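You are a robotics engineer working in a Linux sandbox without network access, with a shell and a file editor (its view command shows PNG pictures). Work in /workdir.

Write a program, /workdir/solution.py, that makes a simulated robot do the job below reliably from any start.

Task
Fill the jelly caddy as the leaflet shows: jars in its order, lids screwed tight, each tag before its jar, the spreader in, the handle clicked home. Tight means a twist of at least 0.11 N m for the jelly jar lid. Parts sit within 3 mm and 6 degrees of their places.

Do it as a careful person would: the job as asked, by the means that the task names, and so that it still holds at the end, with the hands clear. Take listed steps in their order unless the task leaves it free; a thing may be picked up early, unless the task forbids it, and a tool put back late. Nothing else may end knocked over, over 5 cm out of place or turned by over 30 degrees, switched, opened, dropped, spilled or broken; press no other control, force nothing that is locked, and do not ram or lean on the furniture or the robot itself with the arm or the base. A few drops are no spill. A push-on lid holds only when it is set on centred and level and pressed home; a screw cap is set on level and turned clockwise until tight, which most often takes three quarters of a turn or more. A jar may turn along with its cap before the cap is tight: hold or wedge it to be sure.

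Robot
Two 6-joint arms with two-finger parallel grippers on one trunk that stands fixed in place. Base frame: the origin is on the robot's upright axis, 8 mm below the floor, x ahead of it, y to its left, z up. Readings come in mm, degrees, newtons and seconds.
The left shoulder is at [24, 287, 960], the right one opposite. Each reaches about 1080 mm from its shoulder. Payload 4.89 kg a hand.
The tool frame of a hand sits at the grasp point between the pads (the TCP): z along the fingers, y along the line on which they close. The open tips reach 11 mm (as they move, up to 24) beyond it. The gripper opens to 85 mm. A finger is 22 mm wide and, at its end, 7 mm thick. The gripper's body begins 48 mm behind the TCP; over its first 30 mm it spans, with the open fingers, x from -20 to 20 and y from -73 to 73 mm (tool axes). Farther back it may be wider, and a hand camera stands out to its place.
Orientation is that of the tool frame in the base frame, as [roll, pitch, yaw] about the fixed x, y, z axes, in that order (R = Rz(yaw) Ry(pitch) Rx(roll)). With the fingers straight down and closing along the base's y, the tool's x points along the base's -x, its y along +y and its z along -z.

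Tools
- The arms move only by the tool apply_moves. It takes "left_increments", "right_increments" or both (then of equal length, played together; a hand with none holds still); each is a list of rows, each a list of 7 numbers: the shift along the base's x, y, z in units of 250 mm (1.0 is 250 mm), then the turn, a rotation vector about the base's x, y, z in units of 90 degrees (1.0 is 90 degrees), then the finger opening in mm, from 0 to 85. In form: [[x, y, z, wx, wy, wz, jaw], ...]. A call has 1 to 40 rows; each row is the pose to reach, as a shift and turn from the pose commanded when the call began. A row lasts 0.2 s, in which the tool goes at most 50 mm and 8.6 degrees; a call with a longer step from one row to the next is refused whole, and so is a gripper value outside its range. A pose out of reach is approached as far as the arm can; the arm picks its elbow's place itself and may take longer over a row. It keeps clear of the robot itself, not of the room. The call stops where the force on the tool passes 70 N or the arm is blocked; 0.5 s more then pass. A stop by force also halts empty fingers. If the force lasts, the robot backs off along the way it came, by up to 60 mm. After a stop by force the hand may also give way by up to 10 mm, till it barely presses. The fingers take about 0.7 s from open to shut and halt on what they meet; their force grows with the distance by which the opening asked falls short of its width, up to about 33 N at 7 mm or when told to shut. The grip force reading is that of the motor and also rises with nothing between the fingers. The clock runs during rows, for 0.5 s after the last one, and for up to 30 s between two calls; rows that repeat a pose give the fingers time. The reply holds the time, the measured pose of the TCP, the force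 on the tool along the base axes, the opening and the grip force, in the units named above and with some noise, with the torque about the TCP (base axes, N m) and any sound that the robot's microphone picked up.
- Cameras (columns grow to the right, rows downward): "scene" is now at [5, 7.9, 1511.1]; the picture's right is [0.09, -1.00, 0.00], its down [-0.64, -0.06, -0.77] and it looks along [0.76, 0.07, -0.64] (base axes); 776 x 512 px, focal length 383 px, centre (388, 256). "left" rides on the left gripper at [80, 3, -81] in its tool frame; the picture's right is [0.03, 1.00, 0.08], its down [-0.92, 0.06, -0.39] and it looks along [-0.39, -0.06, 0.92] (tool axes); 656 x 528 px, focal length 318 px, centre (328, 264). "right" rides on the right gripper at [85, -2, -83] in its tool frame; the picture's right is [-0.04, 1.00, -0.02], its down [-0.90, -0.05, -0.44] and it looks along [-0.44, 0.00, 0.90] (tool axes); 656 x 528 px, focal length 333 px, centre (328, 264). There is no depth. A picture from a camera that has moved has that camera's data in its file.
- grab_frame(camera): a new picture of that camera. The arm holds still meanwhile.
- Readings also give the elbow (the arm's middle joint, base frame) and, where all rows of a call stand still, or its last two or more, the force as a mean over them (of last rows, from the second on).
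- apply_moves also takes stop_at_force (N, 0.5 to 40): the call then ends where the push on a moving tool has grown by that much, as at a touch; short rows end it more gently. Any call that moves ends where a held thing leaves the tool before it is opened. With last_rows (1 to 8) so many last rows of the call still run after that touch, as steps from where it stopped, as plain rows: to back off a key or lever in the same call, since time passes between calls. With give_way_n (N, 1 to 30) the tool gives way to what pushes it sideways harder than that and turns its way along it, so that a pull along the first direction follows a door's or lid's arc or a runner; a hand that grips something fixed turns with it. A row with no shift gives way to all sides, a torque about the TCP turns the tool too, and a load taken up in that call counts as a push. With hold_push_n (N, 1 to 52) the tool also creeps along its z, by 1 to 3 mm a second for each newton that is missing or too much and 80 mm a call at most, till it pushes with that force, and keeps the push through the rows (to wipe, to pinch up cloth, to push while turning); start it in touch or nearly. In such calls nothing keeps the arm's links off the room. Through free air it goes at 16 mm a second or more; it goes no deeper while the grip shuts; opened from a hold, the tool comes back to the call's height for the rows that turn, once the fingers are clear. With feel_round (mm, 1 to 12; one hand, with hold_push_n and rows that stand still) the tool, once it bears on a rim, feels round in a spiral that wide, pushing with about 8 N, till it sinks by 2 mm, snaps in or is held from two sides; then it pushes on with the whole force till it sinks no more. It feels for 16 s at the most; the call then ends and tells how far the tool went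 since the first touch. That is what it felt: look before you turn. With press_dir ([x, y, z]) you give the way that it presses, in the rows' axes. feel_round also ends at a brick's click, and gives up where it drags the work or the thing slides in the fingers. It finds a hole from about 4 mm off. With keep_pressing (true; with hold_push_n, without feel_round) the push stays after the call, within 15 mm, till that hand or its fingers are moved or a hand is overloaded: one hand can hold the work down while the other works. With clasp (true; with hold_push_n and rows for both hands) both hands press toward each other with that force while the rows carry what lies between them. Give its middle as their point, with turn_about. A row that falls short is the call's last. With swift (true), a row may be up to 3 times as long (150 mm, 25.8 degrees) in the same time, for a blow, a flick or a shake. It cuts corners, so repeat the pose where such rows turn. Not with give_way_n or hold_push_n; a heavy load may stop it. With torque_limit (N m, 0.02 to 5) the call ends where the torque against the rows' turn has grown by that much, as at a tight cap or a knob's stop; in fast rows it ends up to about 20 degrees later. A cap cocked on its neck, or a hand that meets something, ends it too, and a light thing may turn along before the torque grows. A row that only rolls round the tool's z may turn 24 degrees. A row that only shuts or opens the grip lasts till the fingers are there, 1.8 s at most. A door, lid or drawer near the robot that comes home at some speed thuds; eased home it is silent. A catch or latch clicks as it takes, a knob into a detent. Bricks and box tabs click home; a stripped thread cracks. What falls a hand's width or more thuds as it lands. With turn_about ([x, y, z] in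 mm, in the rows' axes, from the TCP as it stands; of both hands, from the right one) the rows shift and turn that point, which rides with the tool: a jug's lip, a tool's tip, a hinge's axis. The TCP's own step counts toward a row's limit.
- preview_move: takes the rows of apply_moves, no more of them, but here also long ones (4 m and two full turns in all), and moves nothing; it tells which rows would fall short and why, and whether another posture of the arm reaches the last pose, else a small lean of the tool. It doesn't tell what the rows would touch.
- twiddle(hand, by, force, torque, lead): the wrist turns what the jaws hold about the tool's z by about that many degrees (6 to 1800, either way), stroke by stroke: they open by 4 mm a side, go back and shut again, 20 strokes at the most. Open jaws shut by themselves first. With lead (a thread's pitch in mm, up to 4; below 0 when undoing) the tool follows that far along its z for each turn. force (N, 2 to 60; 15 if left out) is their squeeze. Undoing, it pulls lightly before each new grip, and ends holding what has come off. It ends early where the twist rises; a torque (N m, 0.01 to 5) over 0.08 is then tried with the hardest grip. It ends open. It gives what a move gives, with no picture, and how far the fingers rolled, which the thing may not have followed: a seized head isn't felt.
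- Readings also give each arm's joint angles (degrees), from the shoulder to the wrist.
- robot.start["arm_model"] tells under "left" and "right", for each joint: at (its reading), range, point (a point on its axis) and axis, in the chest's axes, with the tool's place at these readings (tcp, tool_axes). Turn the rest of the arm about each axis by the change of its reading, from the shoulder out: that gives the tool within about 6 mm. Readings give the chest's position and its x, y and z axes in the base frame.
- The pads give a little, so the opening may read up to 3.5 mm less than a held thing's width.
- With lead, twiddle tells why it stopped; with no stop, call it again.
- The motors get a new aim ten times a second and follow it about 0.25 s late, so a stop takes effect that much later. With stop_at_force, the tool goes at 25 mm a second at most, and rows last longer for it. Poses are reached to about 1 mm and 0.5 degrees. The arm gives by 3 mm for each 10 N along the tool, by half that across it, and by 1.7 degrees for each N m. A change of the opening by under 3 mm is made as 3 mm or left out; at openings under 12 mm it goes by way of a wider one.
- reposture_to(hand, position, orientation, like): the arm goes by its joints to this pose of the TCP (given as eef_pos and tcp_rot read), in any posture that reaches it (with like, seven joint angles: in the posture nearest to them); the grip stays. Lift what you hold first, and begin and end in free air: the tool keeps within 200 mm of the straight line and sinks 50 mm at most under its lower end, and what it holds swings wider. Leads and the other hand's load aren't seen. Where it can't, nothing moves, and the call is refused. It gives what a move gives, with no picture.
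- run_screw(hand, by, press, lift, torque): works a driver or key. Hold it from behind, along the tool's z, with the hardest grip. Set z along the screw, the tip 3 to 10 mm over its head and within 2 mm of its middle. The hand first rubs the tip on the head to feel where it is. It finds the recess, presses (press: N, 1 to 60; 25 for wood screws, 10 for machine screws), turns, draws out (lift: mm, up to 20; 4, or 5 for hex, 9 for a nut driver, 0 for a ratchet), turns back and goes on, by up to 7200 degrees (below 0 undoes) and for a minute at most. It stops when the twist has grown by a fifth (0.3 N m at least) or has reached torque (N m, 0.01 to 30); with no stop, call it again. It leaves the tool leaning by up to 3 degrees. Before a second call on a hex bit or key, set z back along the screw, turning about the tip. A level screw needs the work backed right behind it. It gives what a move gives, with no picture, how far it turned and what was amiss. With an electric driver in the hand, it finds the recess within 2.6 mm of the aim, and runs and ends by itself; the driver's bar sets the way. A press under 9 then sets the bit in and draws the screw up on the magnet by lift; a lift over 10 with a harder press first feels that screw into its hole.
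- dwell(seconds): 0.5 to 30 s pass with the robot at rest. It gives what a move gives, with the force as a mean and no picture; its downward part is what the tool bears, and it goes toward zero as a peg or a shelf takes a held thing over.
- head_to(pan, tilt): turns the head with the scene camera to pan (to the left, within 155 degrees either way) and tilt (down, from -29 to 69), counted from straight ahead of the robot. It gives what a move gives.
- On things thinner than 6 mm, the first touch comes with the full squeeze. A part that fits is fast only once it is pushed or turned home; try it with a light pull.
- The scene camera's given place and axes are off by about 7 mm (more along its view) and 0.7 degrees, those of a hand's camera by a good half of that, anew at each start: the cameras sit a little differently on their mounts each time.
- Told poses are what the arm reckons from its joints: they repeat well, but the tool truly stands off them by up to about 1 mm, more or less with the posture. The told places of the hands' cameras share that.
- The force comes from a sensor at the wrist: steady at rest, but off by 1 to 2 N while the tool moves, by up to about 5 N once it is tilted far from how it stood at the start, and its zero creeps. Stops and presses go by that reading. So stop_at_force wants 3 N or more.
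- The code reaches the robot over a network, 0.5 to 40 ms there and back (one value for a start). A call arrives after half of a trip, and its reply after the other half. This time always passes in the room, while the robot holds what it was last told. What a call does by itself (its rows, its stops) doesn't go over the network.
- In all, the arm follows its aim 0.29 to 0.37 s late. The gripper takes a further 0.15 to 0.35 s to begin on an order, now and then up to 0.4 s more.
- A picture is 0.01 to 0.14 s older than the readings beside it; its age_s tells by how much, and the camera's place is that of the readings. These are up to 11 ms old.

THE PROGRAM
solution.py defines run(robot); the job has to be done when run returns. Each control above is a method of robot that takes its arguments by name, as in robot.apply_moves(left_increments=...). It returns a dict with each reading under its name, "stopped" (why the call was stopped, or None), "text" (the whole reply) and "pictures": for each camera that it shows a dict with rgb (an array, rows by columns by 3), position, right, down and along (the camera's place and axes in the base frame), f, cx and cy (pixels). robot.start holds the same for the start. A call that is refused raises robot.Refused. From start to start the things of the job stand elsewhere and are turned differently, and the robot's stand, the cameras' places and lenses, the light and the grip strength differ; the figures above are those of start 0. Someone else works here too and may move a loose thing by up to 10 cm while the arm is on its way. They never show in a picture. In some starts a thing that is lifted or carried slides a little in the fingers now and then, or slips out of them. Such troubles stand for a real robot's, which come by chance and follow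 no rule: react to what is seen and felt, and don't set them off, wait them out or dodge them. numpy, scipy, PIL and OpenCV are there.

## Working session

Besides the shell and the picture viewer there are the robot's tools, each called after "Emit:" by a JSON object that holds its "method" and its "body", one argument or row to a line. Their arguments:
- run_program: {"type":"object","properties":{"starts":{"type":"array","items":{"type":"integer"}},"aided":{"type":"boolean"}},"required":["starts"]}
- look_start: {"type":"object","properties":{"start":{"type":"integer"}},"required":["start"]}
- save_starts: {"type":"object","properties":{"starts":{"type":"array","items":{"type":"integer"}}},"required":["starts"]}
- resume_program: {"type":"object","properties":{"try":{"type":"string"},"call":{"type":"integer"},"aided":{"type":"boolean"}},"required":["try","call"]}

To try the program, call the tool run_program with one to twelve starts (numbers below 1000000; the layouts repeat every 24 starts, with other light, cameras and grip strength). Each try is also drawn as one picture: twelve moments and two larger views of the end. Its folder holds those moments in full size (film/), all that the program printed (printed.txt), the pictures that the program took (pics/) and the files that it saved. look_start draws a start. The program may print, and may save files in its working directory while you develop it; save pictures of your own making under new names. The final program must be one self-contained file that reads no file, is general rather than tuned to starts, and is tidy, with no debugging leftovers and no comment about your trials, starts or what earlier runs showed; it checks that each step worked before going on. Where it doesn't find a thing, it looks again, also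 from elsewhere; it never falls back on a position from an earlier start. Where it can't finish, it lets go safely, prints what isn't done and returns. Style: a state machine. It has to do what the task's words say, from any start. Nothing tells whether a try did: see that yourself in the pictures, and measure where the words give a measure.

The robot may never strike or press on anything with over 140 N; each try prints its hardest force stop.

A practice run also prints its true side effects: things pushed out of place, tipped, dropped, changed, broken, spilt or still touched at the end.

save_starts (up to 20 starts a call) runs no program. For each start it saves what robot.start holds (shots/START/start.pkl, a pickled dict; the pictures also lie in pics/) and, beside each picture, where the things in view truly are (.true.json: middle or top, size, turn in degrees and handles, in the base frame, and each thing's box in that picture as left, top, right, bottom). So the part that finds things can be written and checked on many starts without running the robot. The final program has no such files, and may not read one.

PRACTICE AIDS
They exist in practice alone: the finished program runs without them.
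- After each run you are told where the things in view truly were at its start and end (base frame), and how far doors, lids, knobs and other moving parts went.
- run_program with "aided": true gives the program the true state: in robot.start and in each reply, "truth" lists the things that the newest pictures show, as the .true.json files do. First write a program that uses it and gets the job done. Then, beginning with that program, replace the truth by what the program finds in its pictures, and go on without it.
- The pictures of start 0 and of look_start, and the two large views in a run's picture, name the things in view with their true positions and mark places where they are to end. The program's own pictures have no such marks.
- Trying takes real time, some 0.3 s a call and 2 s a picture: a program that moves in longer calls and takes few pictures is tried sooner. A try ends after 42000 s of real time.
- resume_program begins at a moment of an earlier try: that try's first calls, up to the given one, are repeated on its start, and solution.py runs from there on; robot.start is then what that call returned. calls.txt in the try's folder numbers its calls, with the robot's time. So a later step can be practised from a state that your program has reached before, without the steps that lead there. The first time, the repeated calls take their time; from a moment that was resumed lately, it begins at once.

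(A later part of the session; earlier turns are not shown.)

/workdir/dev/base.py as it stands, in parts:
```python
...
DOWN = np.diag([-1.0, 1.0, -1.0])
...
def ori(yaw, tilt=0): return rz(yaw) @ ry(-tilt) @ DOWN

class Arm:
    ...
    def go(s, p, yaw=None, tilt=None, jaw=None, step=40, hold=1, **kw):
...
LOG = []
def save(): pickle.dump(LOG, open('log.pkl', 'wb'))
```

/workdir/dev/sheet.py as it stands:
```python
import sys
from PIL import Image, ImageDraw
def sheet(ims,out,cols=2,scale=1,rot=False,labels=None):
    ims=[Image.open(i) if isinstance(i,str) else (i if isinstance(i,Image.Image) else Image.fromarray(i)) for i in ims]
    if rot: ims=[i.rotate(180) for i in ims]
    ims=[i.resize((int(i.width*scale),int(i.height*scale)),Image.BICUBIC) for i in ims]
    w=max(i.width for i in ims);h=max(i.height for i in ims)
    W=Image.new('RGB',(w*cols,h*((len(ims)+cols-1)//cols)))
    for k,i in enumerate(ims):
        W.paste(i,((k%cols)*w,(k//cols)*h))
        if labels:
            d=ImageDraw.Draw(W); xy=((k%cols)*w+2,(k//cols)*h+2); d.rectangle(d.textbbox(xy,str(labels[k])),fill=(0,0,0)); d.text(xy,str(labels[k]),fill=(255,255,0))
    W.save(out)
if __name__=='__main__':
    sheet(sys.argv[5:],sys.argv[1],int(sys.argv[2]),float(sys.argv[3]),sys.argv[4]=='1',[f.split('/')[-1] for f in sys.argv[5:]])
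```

View /workdir/v/a.png

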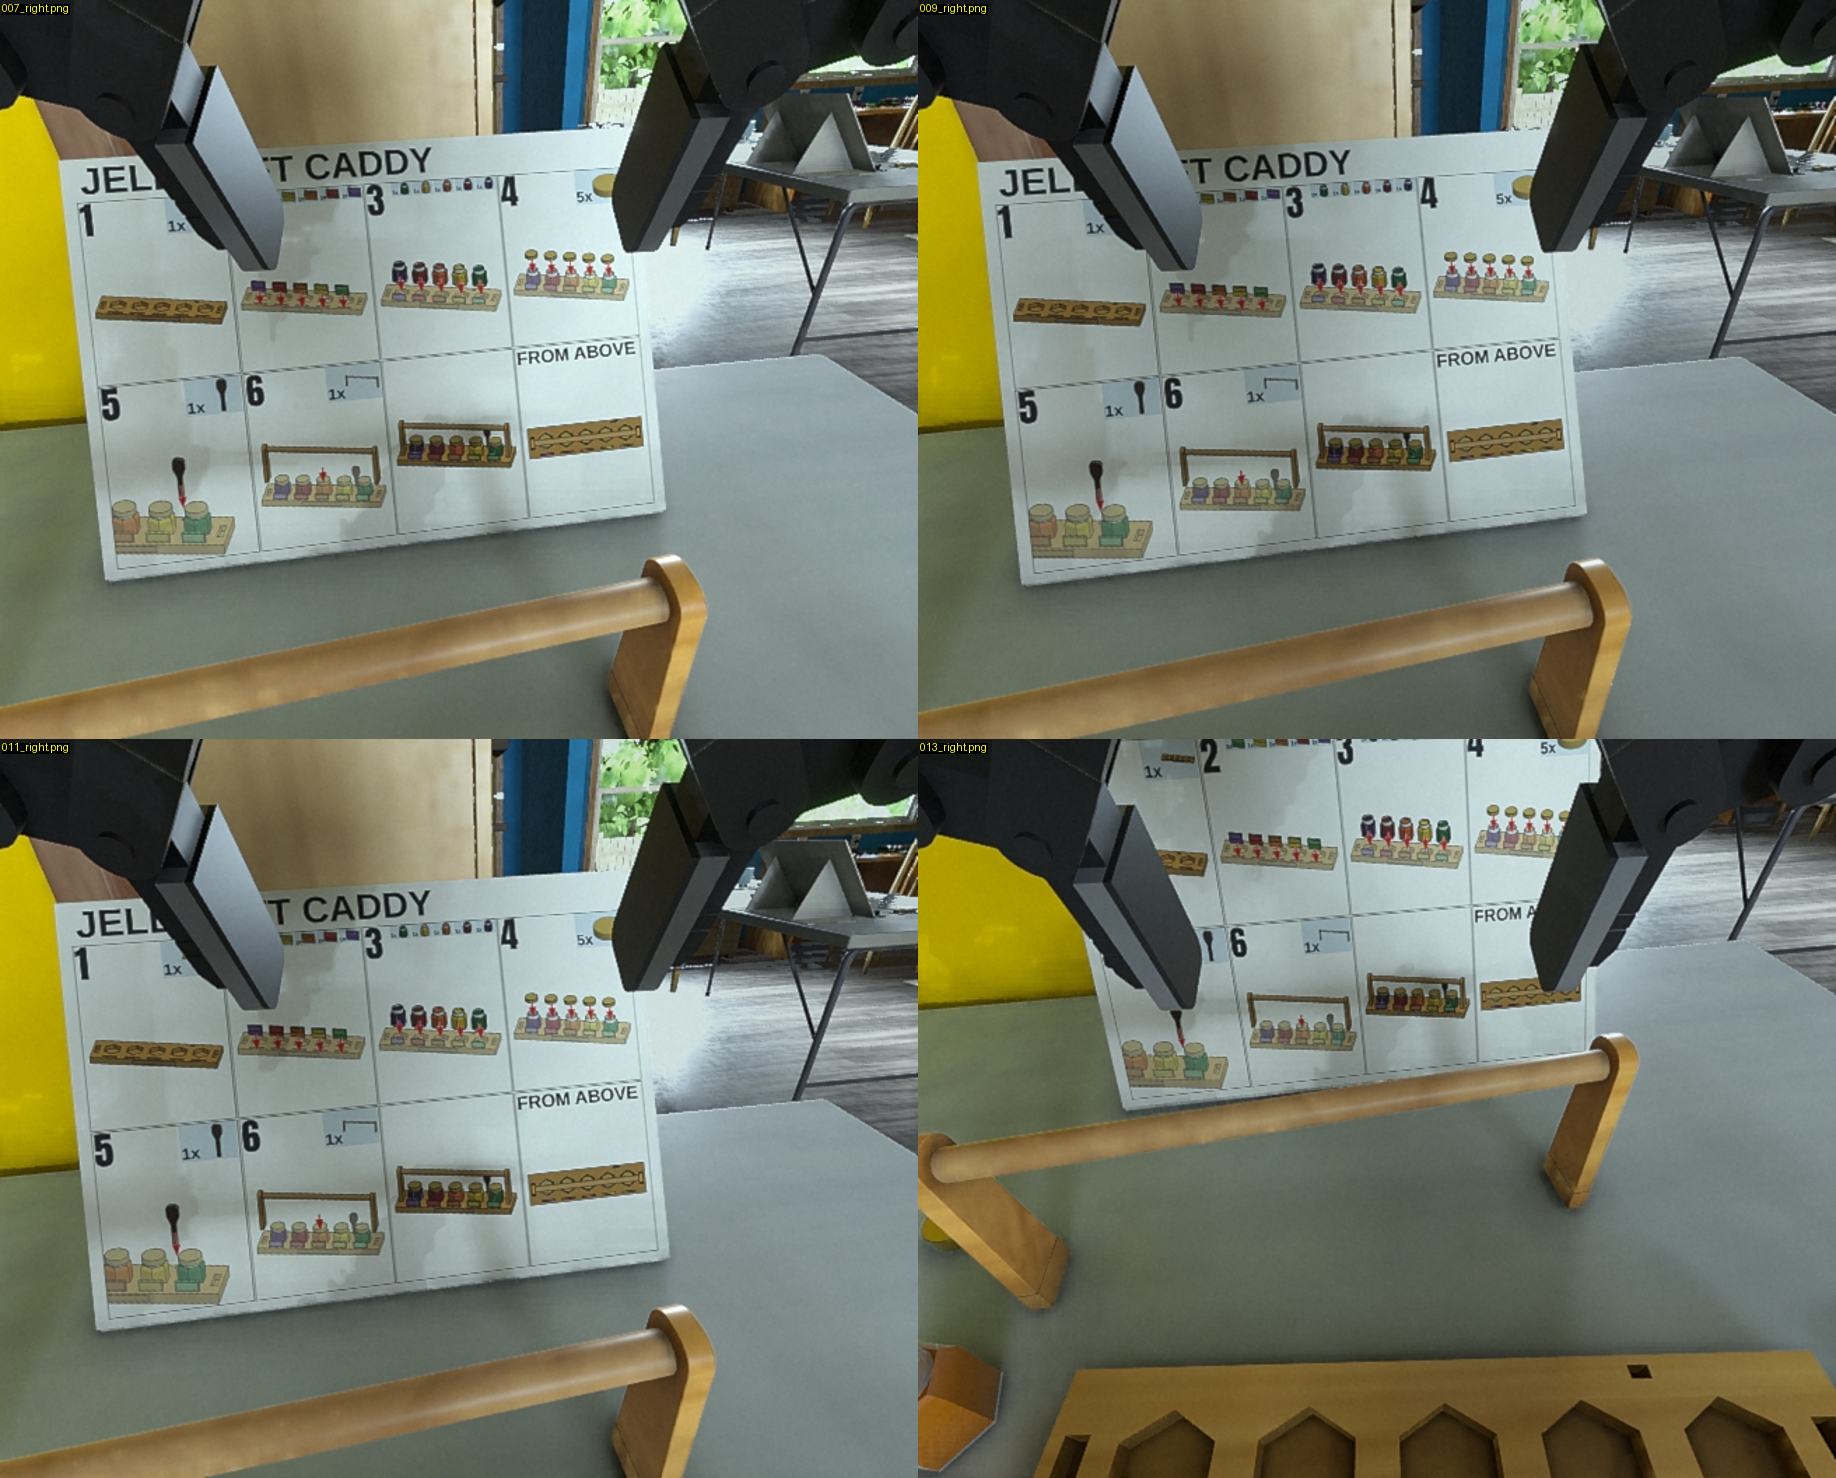

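View /workdir/v/b.png

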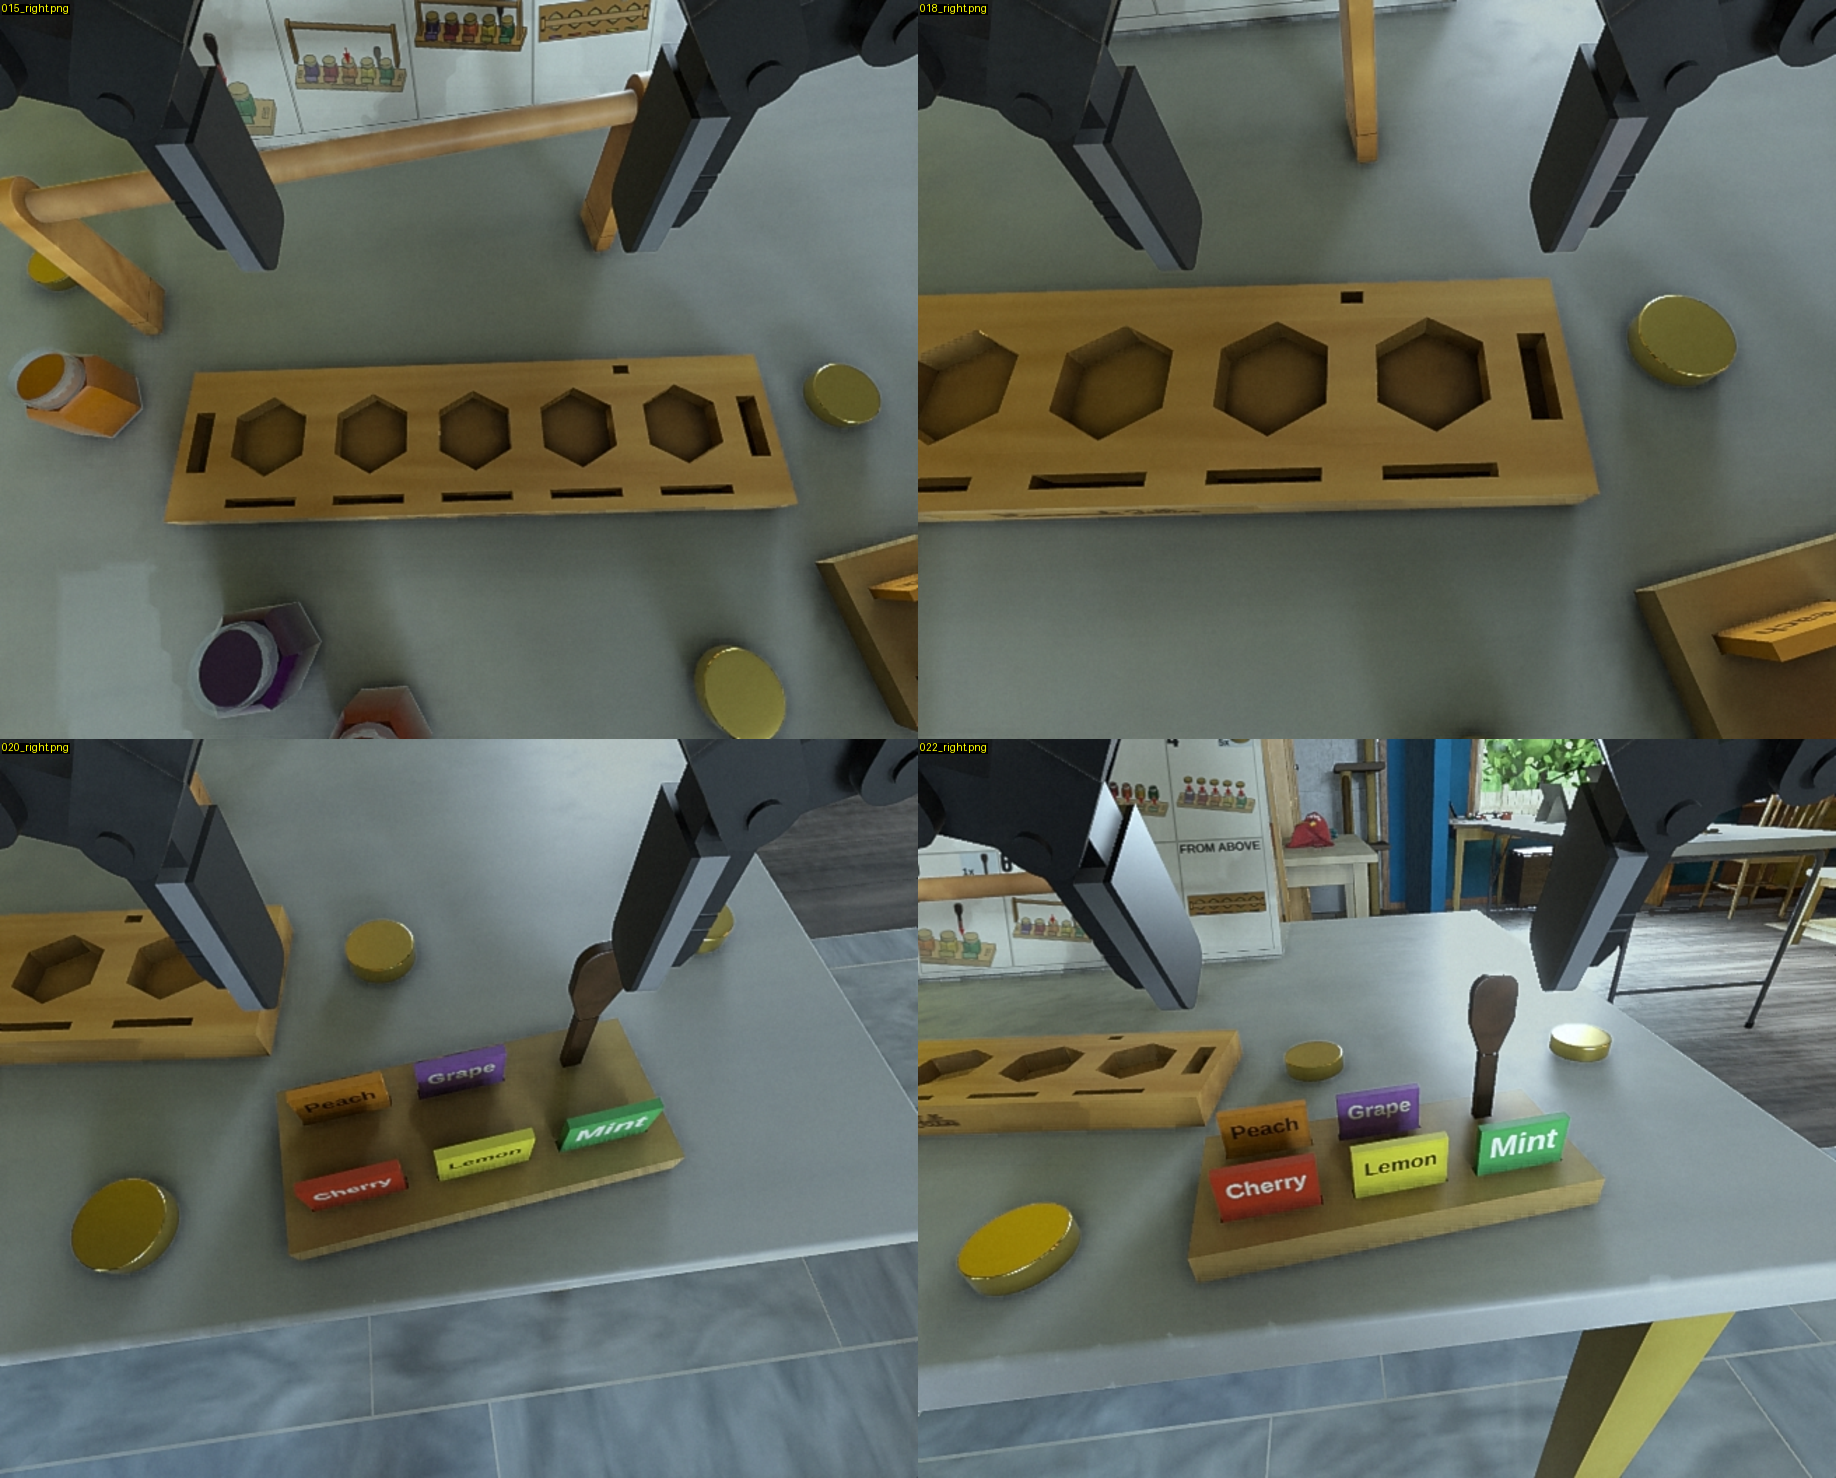

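View /workdir/runs/003_start0/film.png

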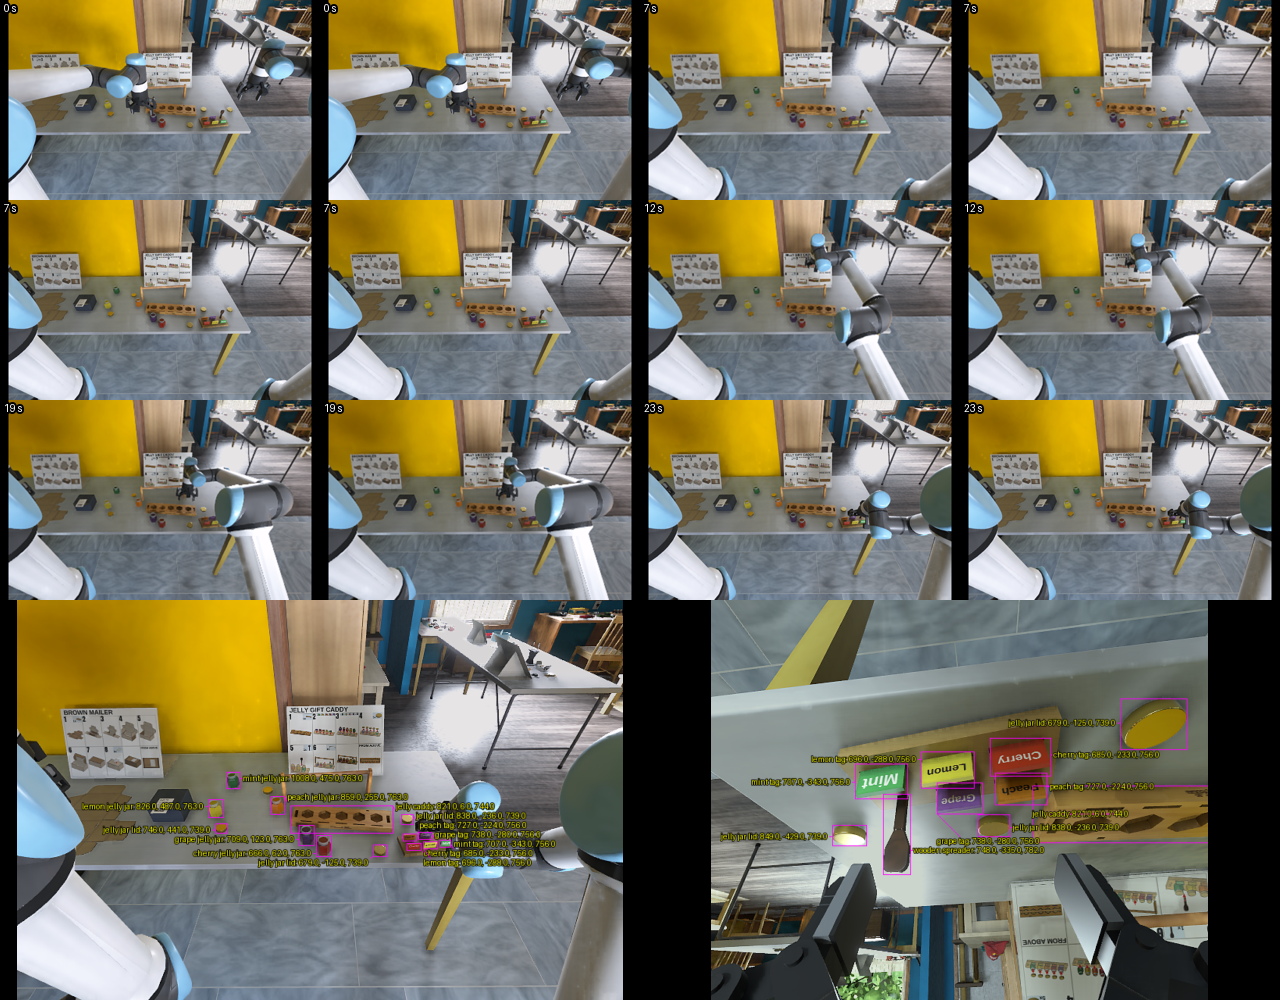

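```bash
cd /workdir; cat > dev/t1.py <<'E'
import pickle,numpy as np,cv2,sys
sys.path.insert(0,'dev')
from sheet import sheet
L=pickle.load(open('runs/003_start0/log.pkl','rb'))
seen={}
for r in L:
    tr=r['truth']
    for t in (tr if isinstance(tr,list) else tr['things']):
        if not any(k in t['name'] for k in('jar','tag','spreader')): seen[t['name']]=t
for t in seen.values(): print(t)
print(type(L[1]['truth']), L[1]['taken'], [t['name'] for t in L[4]['truth']])
def proj(c,P):
    d=P-c['position']; z=d@c['along']
    return np.stack([c['cx']+c['f']*(d@c['right'])/z,c['cy']+c['f']*(d@c['down'])/z],-1)
out=[]
for k in (5,6):
    c=L[k]['pictures']['right']
    a=np.radians(-91); ex=np.array([np.cos(a),np.sin(a),0]); ey=np.array([-np.sin(a),np.cos(a),0])
    u,v=np.meshgrid(np.arange(-200,200,.25),np.arange(60,-60,-.25))
    P=np.array([821,6,754])+u[...,None]*ex+v[...,None]*ey
    m=proj(c,P).astype(np.float32)
    out.append(cv2.remap(c['rgb'],m[...,0]-.5,m[...,1]-.5,cv2.INTER_CUBIC))
sheet(out,'v/a.png',1)
E
python3 dev/t1.py
```

```text
{'name': 'jelly caddy', 'centre': [821.0, 6.0, 744.0], 'size': [366.0, 94.0, 21.0], 'yaw': -91.0, 'tilt': 0, 'foot_top_z': [733.0, 754.0]}
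<class 'list'>  ['jelly caddy', 'grape jelly jar', 'grape tag', 'cherry jelly jar', 'cherry tag', 'peach jelly jar', 'peach tag', 'lemon jelly jar', 'lemon tag', 'mint jelly jar', 'mint tag', 'wooden spreader', 'jelly jar lid', 'jelly jar lid', 'jelly jar lid', 'jelly jar lid']
```

View /workdir/v/a.png

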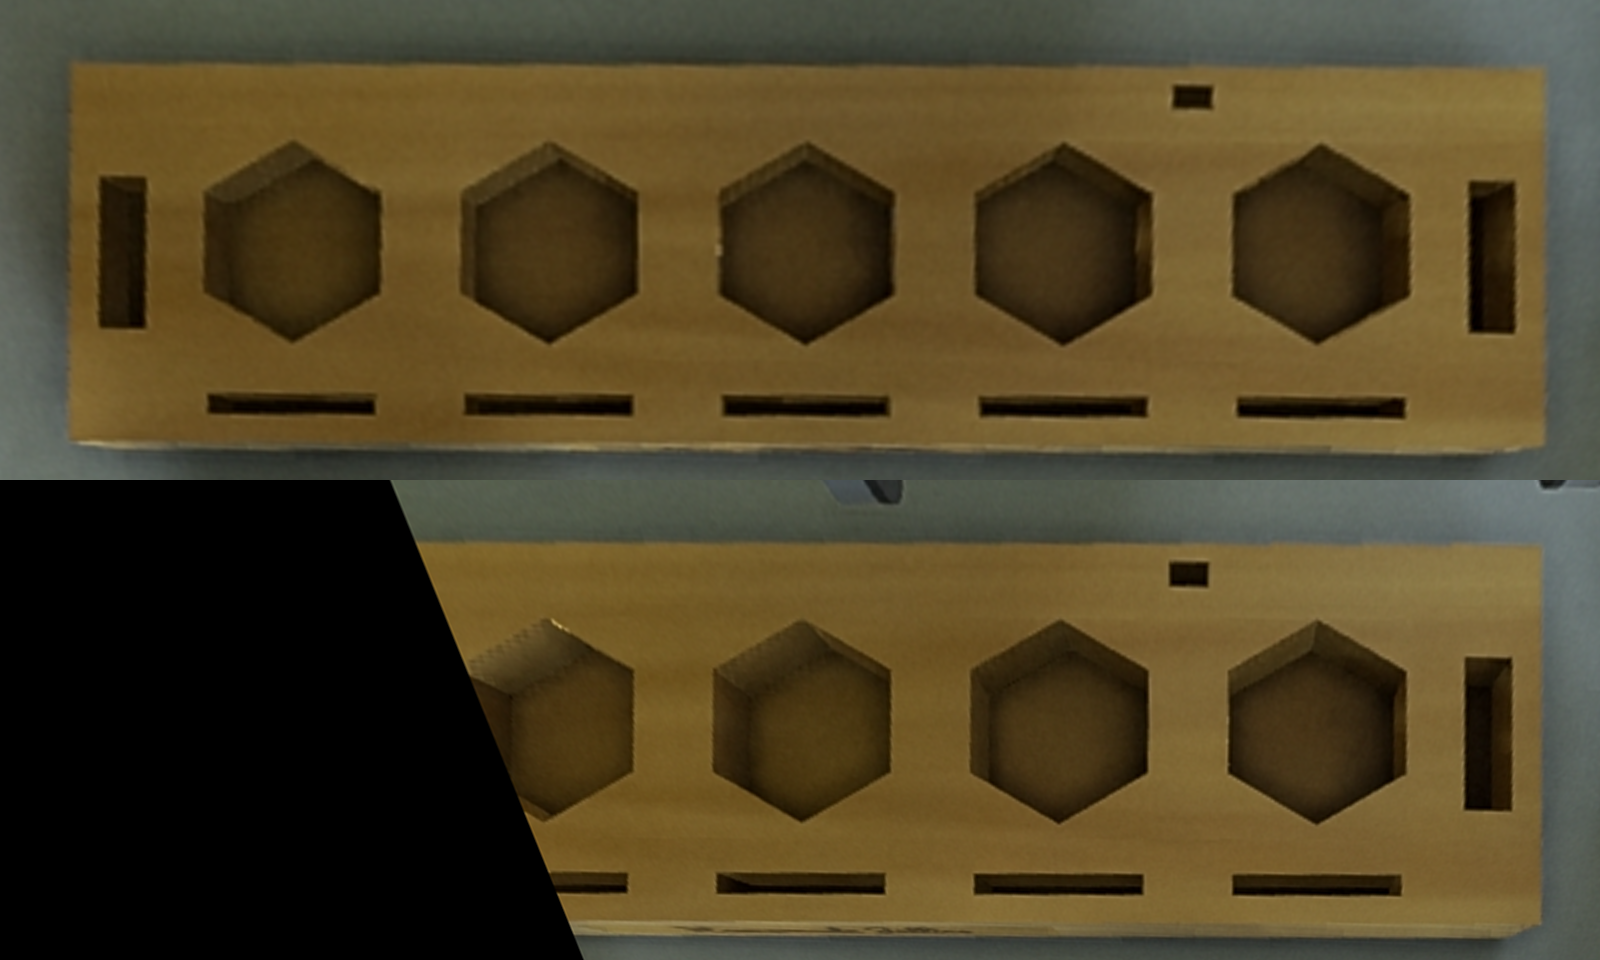

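```bash
cd /workdir; cat >> dev/base.py <<'E'

def ik(side, p, R):
    sg = 1 if side == 'left' else -1
    base = np.array([60, 420 * sg, 960.])
    z = R[:, 2]; w = np.array(p) - 242.1 * z - base
    r = np.hypot(w[0], w[1])
    phi = np.arctan2(w[1], w[0]) + sg * np.arcsin(134 / r)
    u = np.array([np.cos(phi), np.sin(phi), 0]); n = np.array([-u[1], u[0], 0])
    a = np.cross(z, n); a /= np.linalg.norm(a)
    c = w - 100 * a
    d = np.hypot(c @ u, c[2])
    roll = np.degrees(np.arctan2(np.cross(-a, R[:, 0]) @ z, -a @ R[:, 0]))
    return d, roll, np.degrees(phi)
def ok(side, p, R):
    d, roll, _ = ik(side, p, R); return 250 < d < 808 and abs(roll) < 165
def things(r, key): return [t for t in r['truth'] if t['name'].endswith(key)]
E
cat dev/base.py - > solution.py <<'E'

def run(robot):
    L, R = Arm(robot, 'left'), Arm(robot, 'right')
    def snap(A, tag, cam=None):
        r = A.snap(cam); r['tag'] = tag; r['side'] = A.side; r['read'] = {k: v for k, v in A.r.items() if k not in ('truth', 'pictures', 'text')}; return r
    try:
        robot.start['tag'] = 'start'; LOG.append(dict(robot.start))
        L.go([450, 700, 1100]); R.go([450, -750, 1100])
        T = snap(R, 'scene', 'scene')
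        cad = things(T, 'caddy')[0]; c = np.array(cad['centre']); top = cad['foot_top_z'][1]; tab = cad['foot_top_z'][0]
        for A, sg in ((R, -1), (L, 1)):
            for y in (450, 130):
                A.go([760, y * sg, 1040], 0, 0); snap(A, 'survey')
            A.go([920, 100 * sg, 1010], -10 * sg, 30); snap(A, 'leaflet')
            p = np.array([c[0], c[1] + 60 * sg, top + 150])
            while not ok(A.side, p + [0, 0, 60], DOWN): p += [-5, 10 * sg, 0]
            A.go(p + [0, 0, 60], 0, 0); snap(A, 'cal')
            for yaw in (0, -70 * sg, -140 * sg, 70 * sg, 130 * sg):
                A.go(p, yaw, 0); snap(A, 'cal')
            A.go(p + [-60, 100 * sg, 0], 0, 0); snap(A, 'cal')
            A.go(p + [-100, 0, -30], 0, 25); snap(A, 'cal')
            A.go(p + [0, 0, -70], 0, 0); snap(A, 'cal')
            A.go(p, 0, 0)
            if sg < 0:
                q = np.mean([t['centre'] for t in things(T, 'tag')], 0)
                for yaw in (0, 80, -80):
                    A.go([q[0], q[1], tab + 160], yaw, 0); snap(A, 'rack')
            for t in things(T, 'jar') + things(T, 'lid'):
                q = np.array(t['centre']); q[2] = tab + 170
                if (q[1] > 0) != (sg > 0): continue
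                tilt = 0; d = q - [60, 420 * sg, q[2]]; d /= np.linalg.norm(d); yaw = np.degrees(np.arctan2(d[1], d[0]))
                while not ok(A.side, q, ori(yaw, tilt)): q -= 8 * d; tilt += 1.5
                A.go(q, yaw, tilt); snap(A, t['name'])['aim'] = t
            A.go([450, 720 * sg, 1100], 0, 0)
    finally:
        save()
E
```

```text
(no output)
```

Emit:
{"method": "run_program", "body": {
  "starts": [0,4],
  "aided": true
}}

```text
start 0: the program ran to its end; ended at 113 s after 79 calls; force stops 0; side effects: none; picture: runs/004_start0/film.png
truly, at the start (base frame, mm): jelly caddy middle [821.0, 6.0, 744.0], turned -91.0 degrees; grape jelly jar middle [709.0, 123.0, 763.0], turned 5.0 degrees; grape tag middle [738.0, -280.0, 756.0], turned -79.0 degrees; cherry jelly jar middle [666.0, 62.0, 763.0], turned -179.0 degrees; cherry tag middle [685.0, -233.0, 756.0], turned -79.0 degrees; peach jelly jar middle [859.0, 255.0, 763.0], turned -69.0 degrees; peach tag middle [727.0, -224.0, 756.0], turned -79.0 degrees; lemon jelly jar middle [826.0, 487.0, 763.0], turned -63.0 degrees; lemon tag middle [696.0, -288.0, 756.0], turned 101.0 degrees; mint tag middle [707.0, -343.0, 756.0], turned -79.0 degrees; wooden spreader middle [748.0, -335.0, 782.0], turned 101.0 degrees; jelly jar lid middle [838.0, -236.0, 739.0], turned 167.0 degrees; jelly jar lid middle [679.0, -125.0, 739.0], turned -109.0 degrees; jelly jar lid middle [849.0, -429.0, 739.0], turned -15.0 degrees; jelly jar lid middle [746.0, 441.0, 739.0], turned 54.0 degrees; jelly jar lid middle [977.0, 319.0, 739.0], turned 37.0 degrees
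truly, at the end (base frame, mm): jelly caddy middle [821.0, 6.0, 744.0], turned -91.0 degrees; grape jelly jar middle [709.0, 123.0, 763.0], turned 5.0 degrees; grape tag middle [738.0, -280.0, 756.0], turned -79.0 degrees; cherry jelly jar middle [666.0, 62.0, 763.0], turned -179.0 degrees; cherry tag middle [685.0, -233.0, 756.0], turned -79.0 degrees; peach jelly jar middle [859.0, 255.0, 763.0], turned -69.0 degrees; peach tag middle [727.0, -224.0, 756.0], turned -79.0 degrees; lemon jelly jar middle [826.0, 487.0, 763.0], turned -63.0 degrees; lemon tag middle [696.0, -288.0, 756.0], turned 101.0 degrees; mint jelly jar middle [1008.0, 475.0, 763.0], turned 77.0 degrees; mint tag middle [707.0, -343.0, 756.0], turned -79.0 degrees; wooden spreader middle [748.0, -335.0, 782.0], turned 101.0 degrees; jelly jar lid middle [838.0, -236.0, 739.0], turned 167.0 degrees; jelly jar lid middle [679.0, -125.0, 739.0], turned -109.0 degrees; jelly jar lid middle [849.0, -429.0, 739.0], turned -15.0 degrees; jelly jar lid middle [746.0, 441.0, 739.0], turned 54.0 degrees
t go [ 849. -429.  903.] -0.6535356806778135 0 err [ 0.6 -0.3  0.5] [ 0.4  -0.   -0.05] f [-0.1  0.3 -1. ] w 85.3 None 60.3 []
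right go [ 450. -720. 1100.] 0 0 err [-0.2  0.6 -0.5] [-0.  -0.1 -0.2] f [ 0.2  0.8 -0.9] w 85.3 None 64.0 []
left go [ 760.  450. 1040.] 0 0 err [-0.8 -0.3  0.3] [-0.  0. -0.] f [ 0.3  1.1 -0.2] w 85.3 None 67.2 []
left go [ 760.  130. 1040.] 0 0 err [0.3 0.  0. ] [-0.  0. -0.] f [-0.1  0.3 -0.3] w 85.3 None 69.7 []
left go [ 920.  100. 1010.] -10 30 err [-0.2  0.5  0. ] [ 0.17 -0.03 -0.2 ] f [-0.1  1.  -0.4] w 85.3 None 71.6 []
left go [821.  66. 964.] 0 0 err [-0.1 -0.3  0.3] [-0.1 -0.1  0.5] f [0.5 0.2 0.2] w 85.3 None 73.5 []
left go [821.  66. 904.] 0 0 err [0.2 0.2 0. ] [-0.1 -0.1 -0.1] f [ 0.6  0.5 -0.4] w 85.3 None 74.7 []
left go [821.  66. 904.] -70 0 err [ 0.2  0.3 -0.2] [ 0.32  0.01 -0.2 ] f [ 0.4  0.  -0.3] w 85.3 None 77.6 []
left go [821.  66. 904.] -140 0 err [ 0.3  0.  -0.2] [-0.13  0.15  0.1 ] f [0.1 0.4 0. ] w 85.3 None 80.5 []
left go [821.  66. 904.] 70 0 err [ 0.1 -0.2  0.1] [0.13 0.06 0.  ] f [ 0.6  0.3 -0.4] w 85.3 None 87.0 []
left go [821.  66. 904.] 130 0 err [-0.2 -0.2  0.1] [-0.23 -0.19  0.  ] f [ 0.2  0.1 -0.4] w 85.3 None 89.5 []
left go [761. 166. 904.] 0 0 err [ 0.2 -0.5 -0.3] [-0.1 -0.2  0.1] f [ 1.  -0.2 -0.5] w 85.3 None 93.9 []
left go [721.  66. 874.] 0 25 err [-0.7  0.3  0.3] [ 0.09  0.2  -0.16] f [ 0.2  0.9 -0.2] w 85.3 None 95.6 []
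left go [821.  66. 834.] 0 0 err [ 0.4  0.2 -0.5] [-0. -0.  0.] f [-0.4  0.  -0.2] w 85.3 None 97.3 []
left go [821.  66. 904.] 0 0 err [-0.1  0.2  0.2] [-0.  -0.1  0. ] f [ 0.2 -0.1  0.1] w 85.3 None 98.6 []
left go [709. 123. 903.] -24.590117166196013 0 err [-0.6  0.   0.1] [ 0.05 -0.13 -0.01] f [0.1 0.1 0.5] w 85.3 None 100.2 []
left go [666.  62. 903.] -30.572855719450327 0 err [ 0.  -0.4  0. ] [ 0.04 -0.14 -0.03] f [0.8 0.3 0. ] w 85.3 None 101.5 []
left go [859. 255. 903.] -11.668026433343783 0 err [ 0.4  0.5 -0.5] [-0.41  0.49  0.07] f [ 0.3  0.4 -0.6] w 85.3 None 103.8 []
left go [826. 487. 903.] 4.998788833756815 0 err [-0.2 -0.3  0.4] [ 0.23 -0.38  0.  ] f [ 0.  -0.1 -0.3] w 85.3 None 105.9 []
left go [976.1 473.1 903. ] 3.3204001246125667 6.0 err [ 0.45 -0.15 -0.7 ] [0.37 0.52 0.22] f [0.  0.2 0.1] w 85.3 None 107.5 []
left go [746. 441. 903.] 1.7534048600715397 0 err [ 0.4 -0.1  0.8] [-0.38 -0.61 -0.26] f [ 0.7 -0.2 -0.6] w 85.3 None 109.6 []
left go [ 450.  720. 1100.] 0 0 err [-0.7 -0.2 -0.3] [ 0.   0.2 -0.1] f [ 0.4  0.7 -0.3] w 85.3 None 112.9 []

start 4: the program ran to its end; ended at 117 s after 79 calls; force stops 0; side effects: none; picture: runs/004_start4/film.png
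truly, at the start (base frame, mm): jelly caddy middle [777.0, -9.0, 741.0], turned 82.0 degrees; grape jelly jar middle [688.0, 356.0, 761.0], turned -167.0 degrees; grape tag middle [770.0, -431.0, 753.0], turned 110.0 degrees; cherry jelly jar middle [780.0, 261.0, 761.0], turned -77.0 degrees; cherry tag middle [749.0, -375.0, 753.0], turned -70.0 degrees; peach jelly jar middle [832.0, 352.0, 761.0], turned 74.0 degrees; peach tag middle [728.0, -319.0, 753.0], turned 110.0 degrees; lemon jelly jar middle [666.0, 168.0, 761.0], turned 37.0 degrees; lemon tag middle [791.0, -359.0, 753.0], turned -70.0 degrees; mint jelly jar middle [658.0, -48.0, 761.0], turned 49.0 degrees; mint tag middle [770.0, -304.0, 753.0], turned 110.0 degrees; wooden spreader middle [812.0, -415.0, 781.0], turned 110.0 degrees; jelly jar lid middle [662.0, -240.0, 736.0], turned 30.0 degrees; jelly jar lid middle [878.0, -367.0, 736.0], turned -110.0 degrees; jelly jar lid middle [980.0, -251.0, 736.0], turned 126.0 degrees; jelly jar lid middle [955.0, 267.0, 736.0], turned -56.0 degrees
truly, at the end (base frame, mm): jelly caddy middle [777.0, -9.0, 741.0], turned 82.0 degrees; grape jelly jar middle [688.0, 356.0, 761.0], turned -167.0 degrees; grape tag middle [770.0, -431.0, 753.0], turned 110.0 degrees; cherry jelly jar middle [780.0, 261.0, 761.0], turned -77.0 degrees; cherry tag middle [749.0, -375.0, 753.0], turned -70.0 degrees; peach jelly jar middle [832.0, 352.0, 761.0], turned 74.0 degrees; peach tag middle [728.0, -319.0, 753.0], turned 110.0 degrees; lemon jelly jar middle [666.0, 168.0, 761.0], turned 37.0 degrees; lemon tag middle [791.0, -359.0, 753.0], turned -70.0 degrees; mint jelly jar middle [658.0, -48.0, 761.0], turned 49.0 degrees; mint tag middle [770.0,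 -304.0, 753.0], turned 110.0 degrees; wooden spreader middle [812.0, -415.0, 781.0], turned 110.0 degrees; jelly jar lid middle [662.0, -240.0, 736.0], turned 30.0 degrees; jelly jar lid middle [878.0, -367.0, 736.0], turned -110.0 degrees; jelly jar lid middle [980.0, -251.0, 736.0], turned 126.0 degrees; jelly jar lid middle [955.0, 267.0, 736.0], turned -56.0 degrees
[ 878. -367.  900.] 3.707136475238927 0 err [ 0.3  1.  -0.8] [0.17 0.41 0.19] f [-0.7  0.1 -0.1] w 85.1 None 59.7 []
right go [ 956.4 -255.3  900. ] 10.408940809271334 4.5 err [ 0.51 -0.96  0.4 ] [-0.2  -0.04 -0.22] f [ 0.5  0.3 -0.5] w 85.1 None 62.3 []
right go [ 450. -720. 1100.] 0 0 err [-0.5  0.9  0.4] [-0.1 -0.2  0.1] f [ 0.7 -0.2 -1. ] w 85.1 None 67.6 []
left go [ 760.  450. 1040.] 0 0 err [ 0.3 -0.3 -0.6] [ 0.  -0.1  0.1] f [ 0.2 -0.4  0.2] w 85.1 None 70.8 []
left go [ 760.  130. 1040.] 0 0 err [-0.5  0.6  0. ] [-0.  -0.1 -0.4] f [0.6 0.5 0.1] w 85.1 None 73.2 []
left go [ 920.  100. 1010.] -10 30 err [ 0.3 -0.3  0.1] [0.03 0.2  0.1 ] f [-0.2  1.8  0.4] w 85.1 None 75.1 []
left go [777.  51. 961.] 0 0 err [-0.6  0.5  0.6] [-0.1 -0.1 -0.1] f [ 0.2 -0.2 -0.2] w 85.1 None 77.0 []
left go [777.  51. 901.] 0 0 err [ 0.6 -0.6 -0.4] [-0.1 -0.1 -0.1] f [-0.3 -0.1  0.8] w 85.1 None 78.2 []
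left go [777.  51. 901.] -70 0 err [ 0.3 -0.1 -0.2] [ 0.35 -0.08  0.3 ] f [0.2 0.  0.3] w 85.1 None 81.0 []
left go [777.  51. 901.] -140 0 err [-0.3  0.1 -0.4] [-0.05  0.22 -0.1 ] f [ 0.7 -0.2  0. ] w 85.1 None 83.9 []
left go [777.  51. 901.] 70 0 err [-0.3  0.3  0.2] [0. 0. 0.] f [-0.1  0.1 -0.5] w 85.1 None 90.3 []
left go [777.  51. 901.] 130 0 err [0.2 0.4 0.1] [-0.06  0.08 -0.1 ] f [ 0.7 -0.1 -0.2] w 85.1 None 92.8 []
left go [717. 151. 901.] 0 0 err [ 0.  -0.5  0.3] [-0.1  0.1  0.2] f [ 0.5  0.  -0.2] w 85.1 None 97.3 []
left go [677.  51. 871.] 0 25 err [-0.2 -0.1 -0.1] [ 0.18 -0.   -0.02] f [0.8 1.4 0.2] w 85.1 None 98.9 []
left go [777.  51. 831.] 0 0 err [ 0.5  0.5 -0.2] [-0.   0.1  0.1] f [0.6 0.2 0.1] w 85.1 None 100.6 []
left go [777.  51. 901.] 0 0 err [-0.1 -0.6  0. ] [-0.  -0.   0.1] f [-0.1  0.  -0.4] w 85.1 None 101.8 []
left go [688. 356. 900.] -5.818970901394578 0 err [-0.3  0.8  0.2] [-0.41 -0.06 -0.08] f [ 0.7 -0.6 -0.3] w 85.1 None 104.3 []
left go [780. 261. 900.] -12.452952793832207 0 err [ 0.2 -1.  -0.4] [ 0.43  0.11 -0.05] f [0.  0.6 0.1] w 85.1 None 106.0 []
left go [832. 352. 900.] -5.033786956200044 0 err [-0.2  0.2 -0.2] [-0.11 -0.09 -0.17] f [ 0.3 -0.3  0. ] w 85.1 None 107.5 []
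left go [666. 168. 900.] -22.579572564026307 0 err [0.4 0.4 0.2] [-0.21 -0.24  0.18] f [0.3 0.1 0.2] w 85.1 None 109.8 []
left go [947.1 268.3 900. ] -9.700923567972813 1.5 err [-0.11  0.25  0.2 ] [ 0.15  0.28 -0.1 ] f [0.3 0.2 0.3] w 85.1 None 112.4 []
left go [ 450.  720. 1100.] 0 0 err [-0.4 -0.5  0. ] [-0.  -0.2  0. ] f [ 0.4 -0.5 -0.1] w 85.1 None 116.9 []
```

```bash
cd /workdir; cat > dev/t2.py <<'E'
import pickle,numpy as np,cv2,sys
sys.path.insert(0,'dev')
from sheet import sheet
def proj(c,P):
    d=P-c['position']; z=d@c['along']
    return np.stack([c['cx']+c['f']*(d@c['right'])/z,c['cy']+c['f']*(d@c['down'])/z],-1)
out=[];lab=[]
for s in (0,4):
    L=pickle.load(open(f'runs/004_start{s}/log.pkl','rb'))
    for r in L:
        if 'aim' in r:
            c=r['pictures'][r['side']]; u,v=proj(c,np.array(r['aim']['centre'])).astype(int)
            out.append(cv2.getRectSubPix(c['rgb'],(120,120),(float(u),float(v)))); lab.append(r['tag'])
sheet(out,'v/a.png',5,3,True,lab)
sheet([r['pictures'][r['side']] for r in L if r['tag'] in('survey','leaflet')],'v/b.png',3,1,True)
E
python3 dev/t2.py
```

```text
Traceback (most recent call last):
  File "/workdir/dev/t2.py", line 15, in <module>
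    sheet([r['pictures'][r['side']] for r in L if r['tag'] in('survey','leaflet')],'v/b.png',3,1,True)
    ~~~~~^^^^^^^^^^^^^^^^^^^^^^^^^^^^^^^^^^^^^^^^^^^^^^^^^^^^^^^^^^^^^^^^^^^^^^^^^^^^^^^^^^^^^^^^^^^^^
  File "/workdir/dev/sheet.py", line 4, in sheet
    ims=[Image.open(i) if isinstance(i,str) else (i if isinstance(i,Image.Image) else Image.fromarray(i)) for i in ims]
                                                                                      ~~~~~~~~~~~~~~~^^^
AttributeError: 'dict' object has no attribute '__array_interface__'
```

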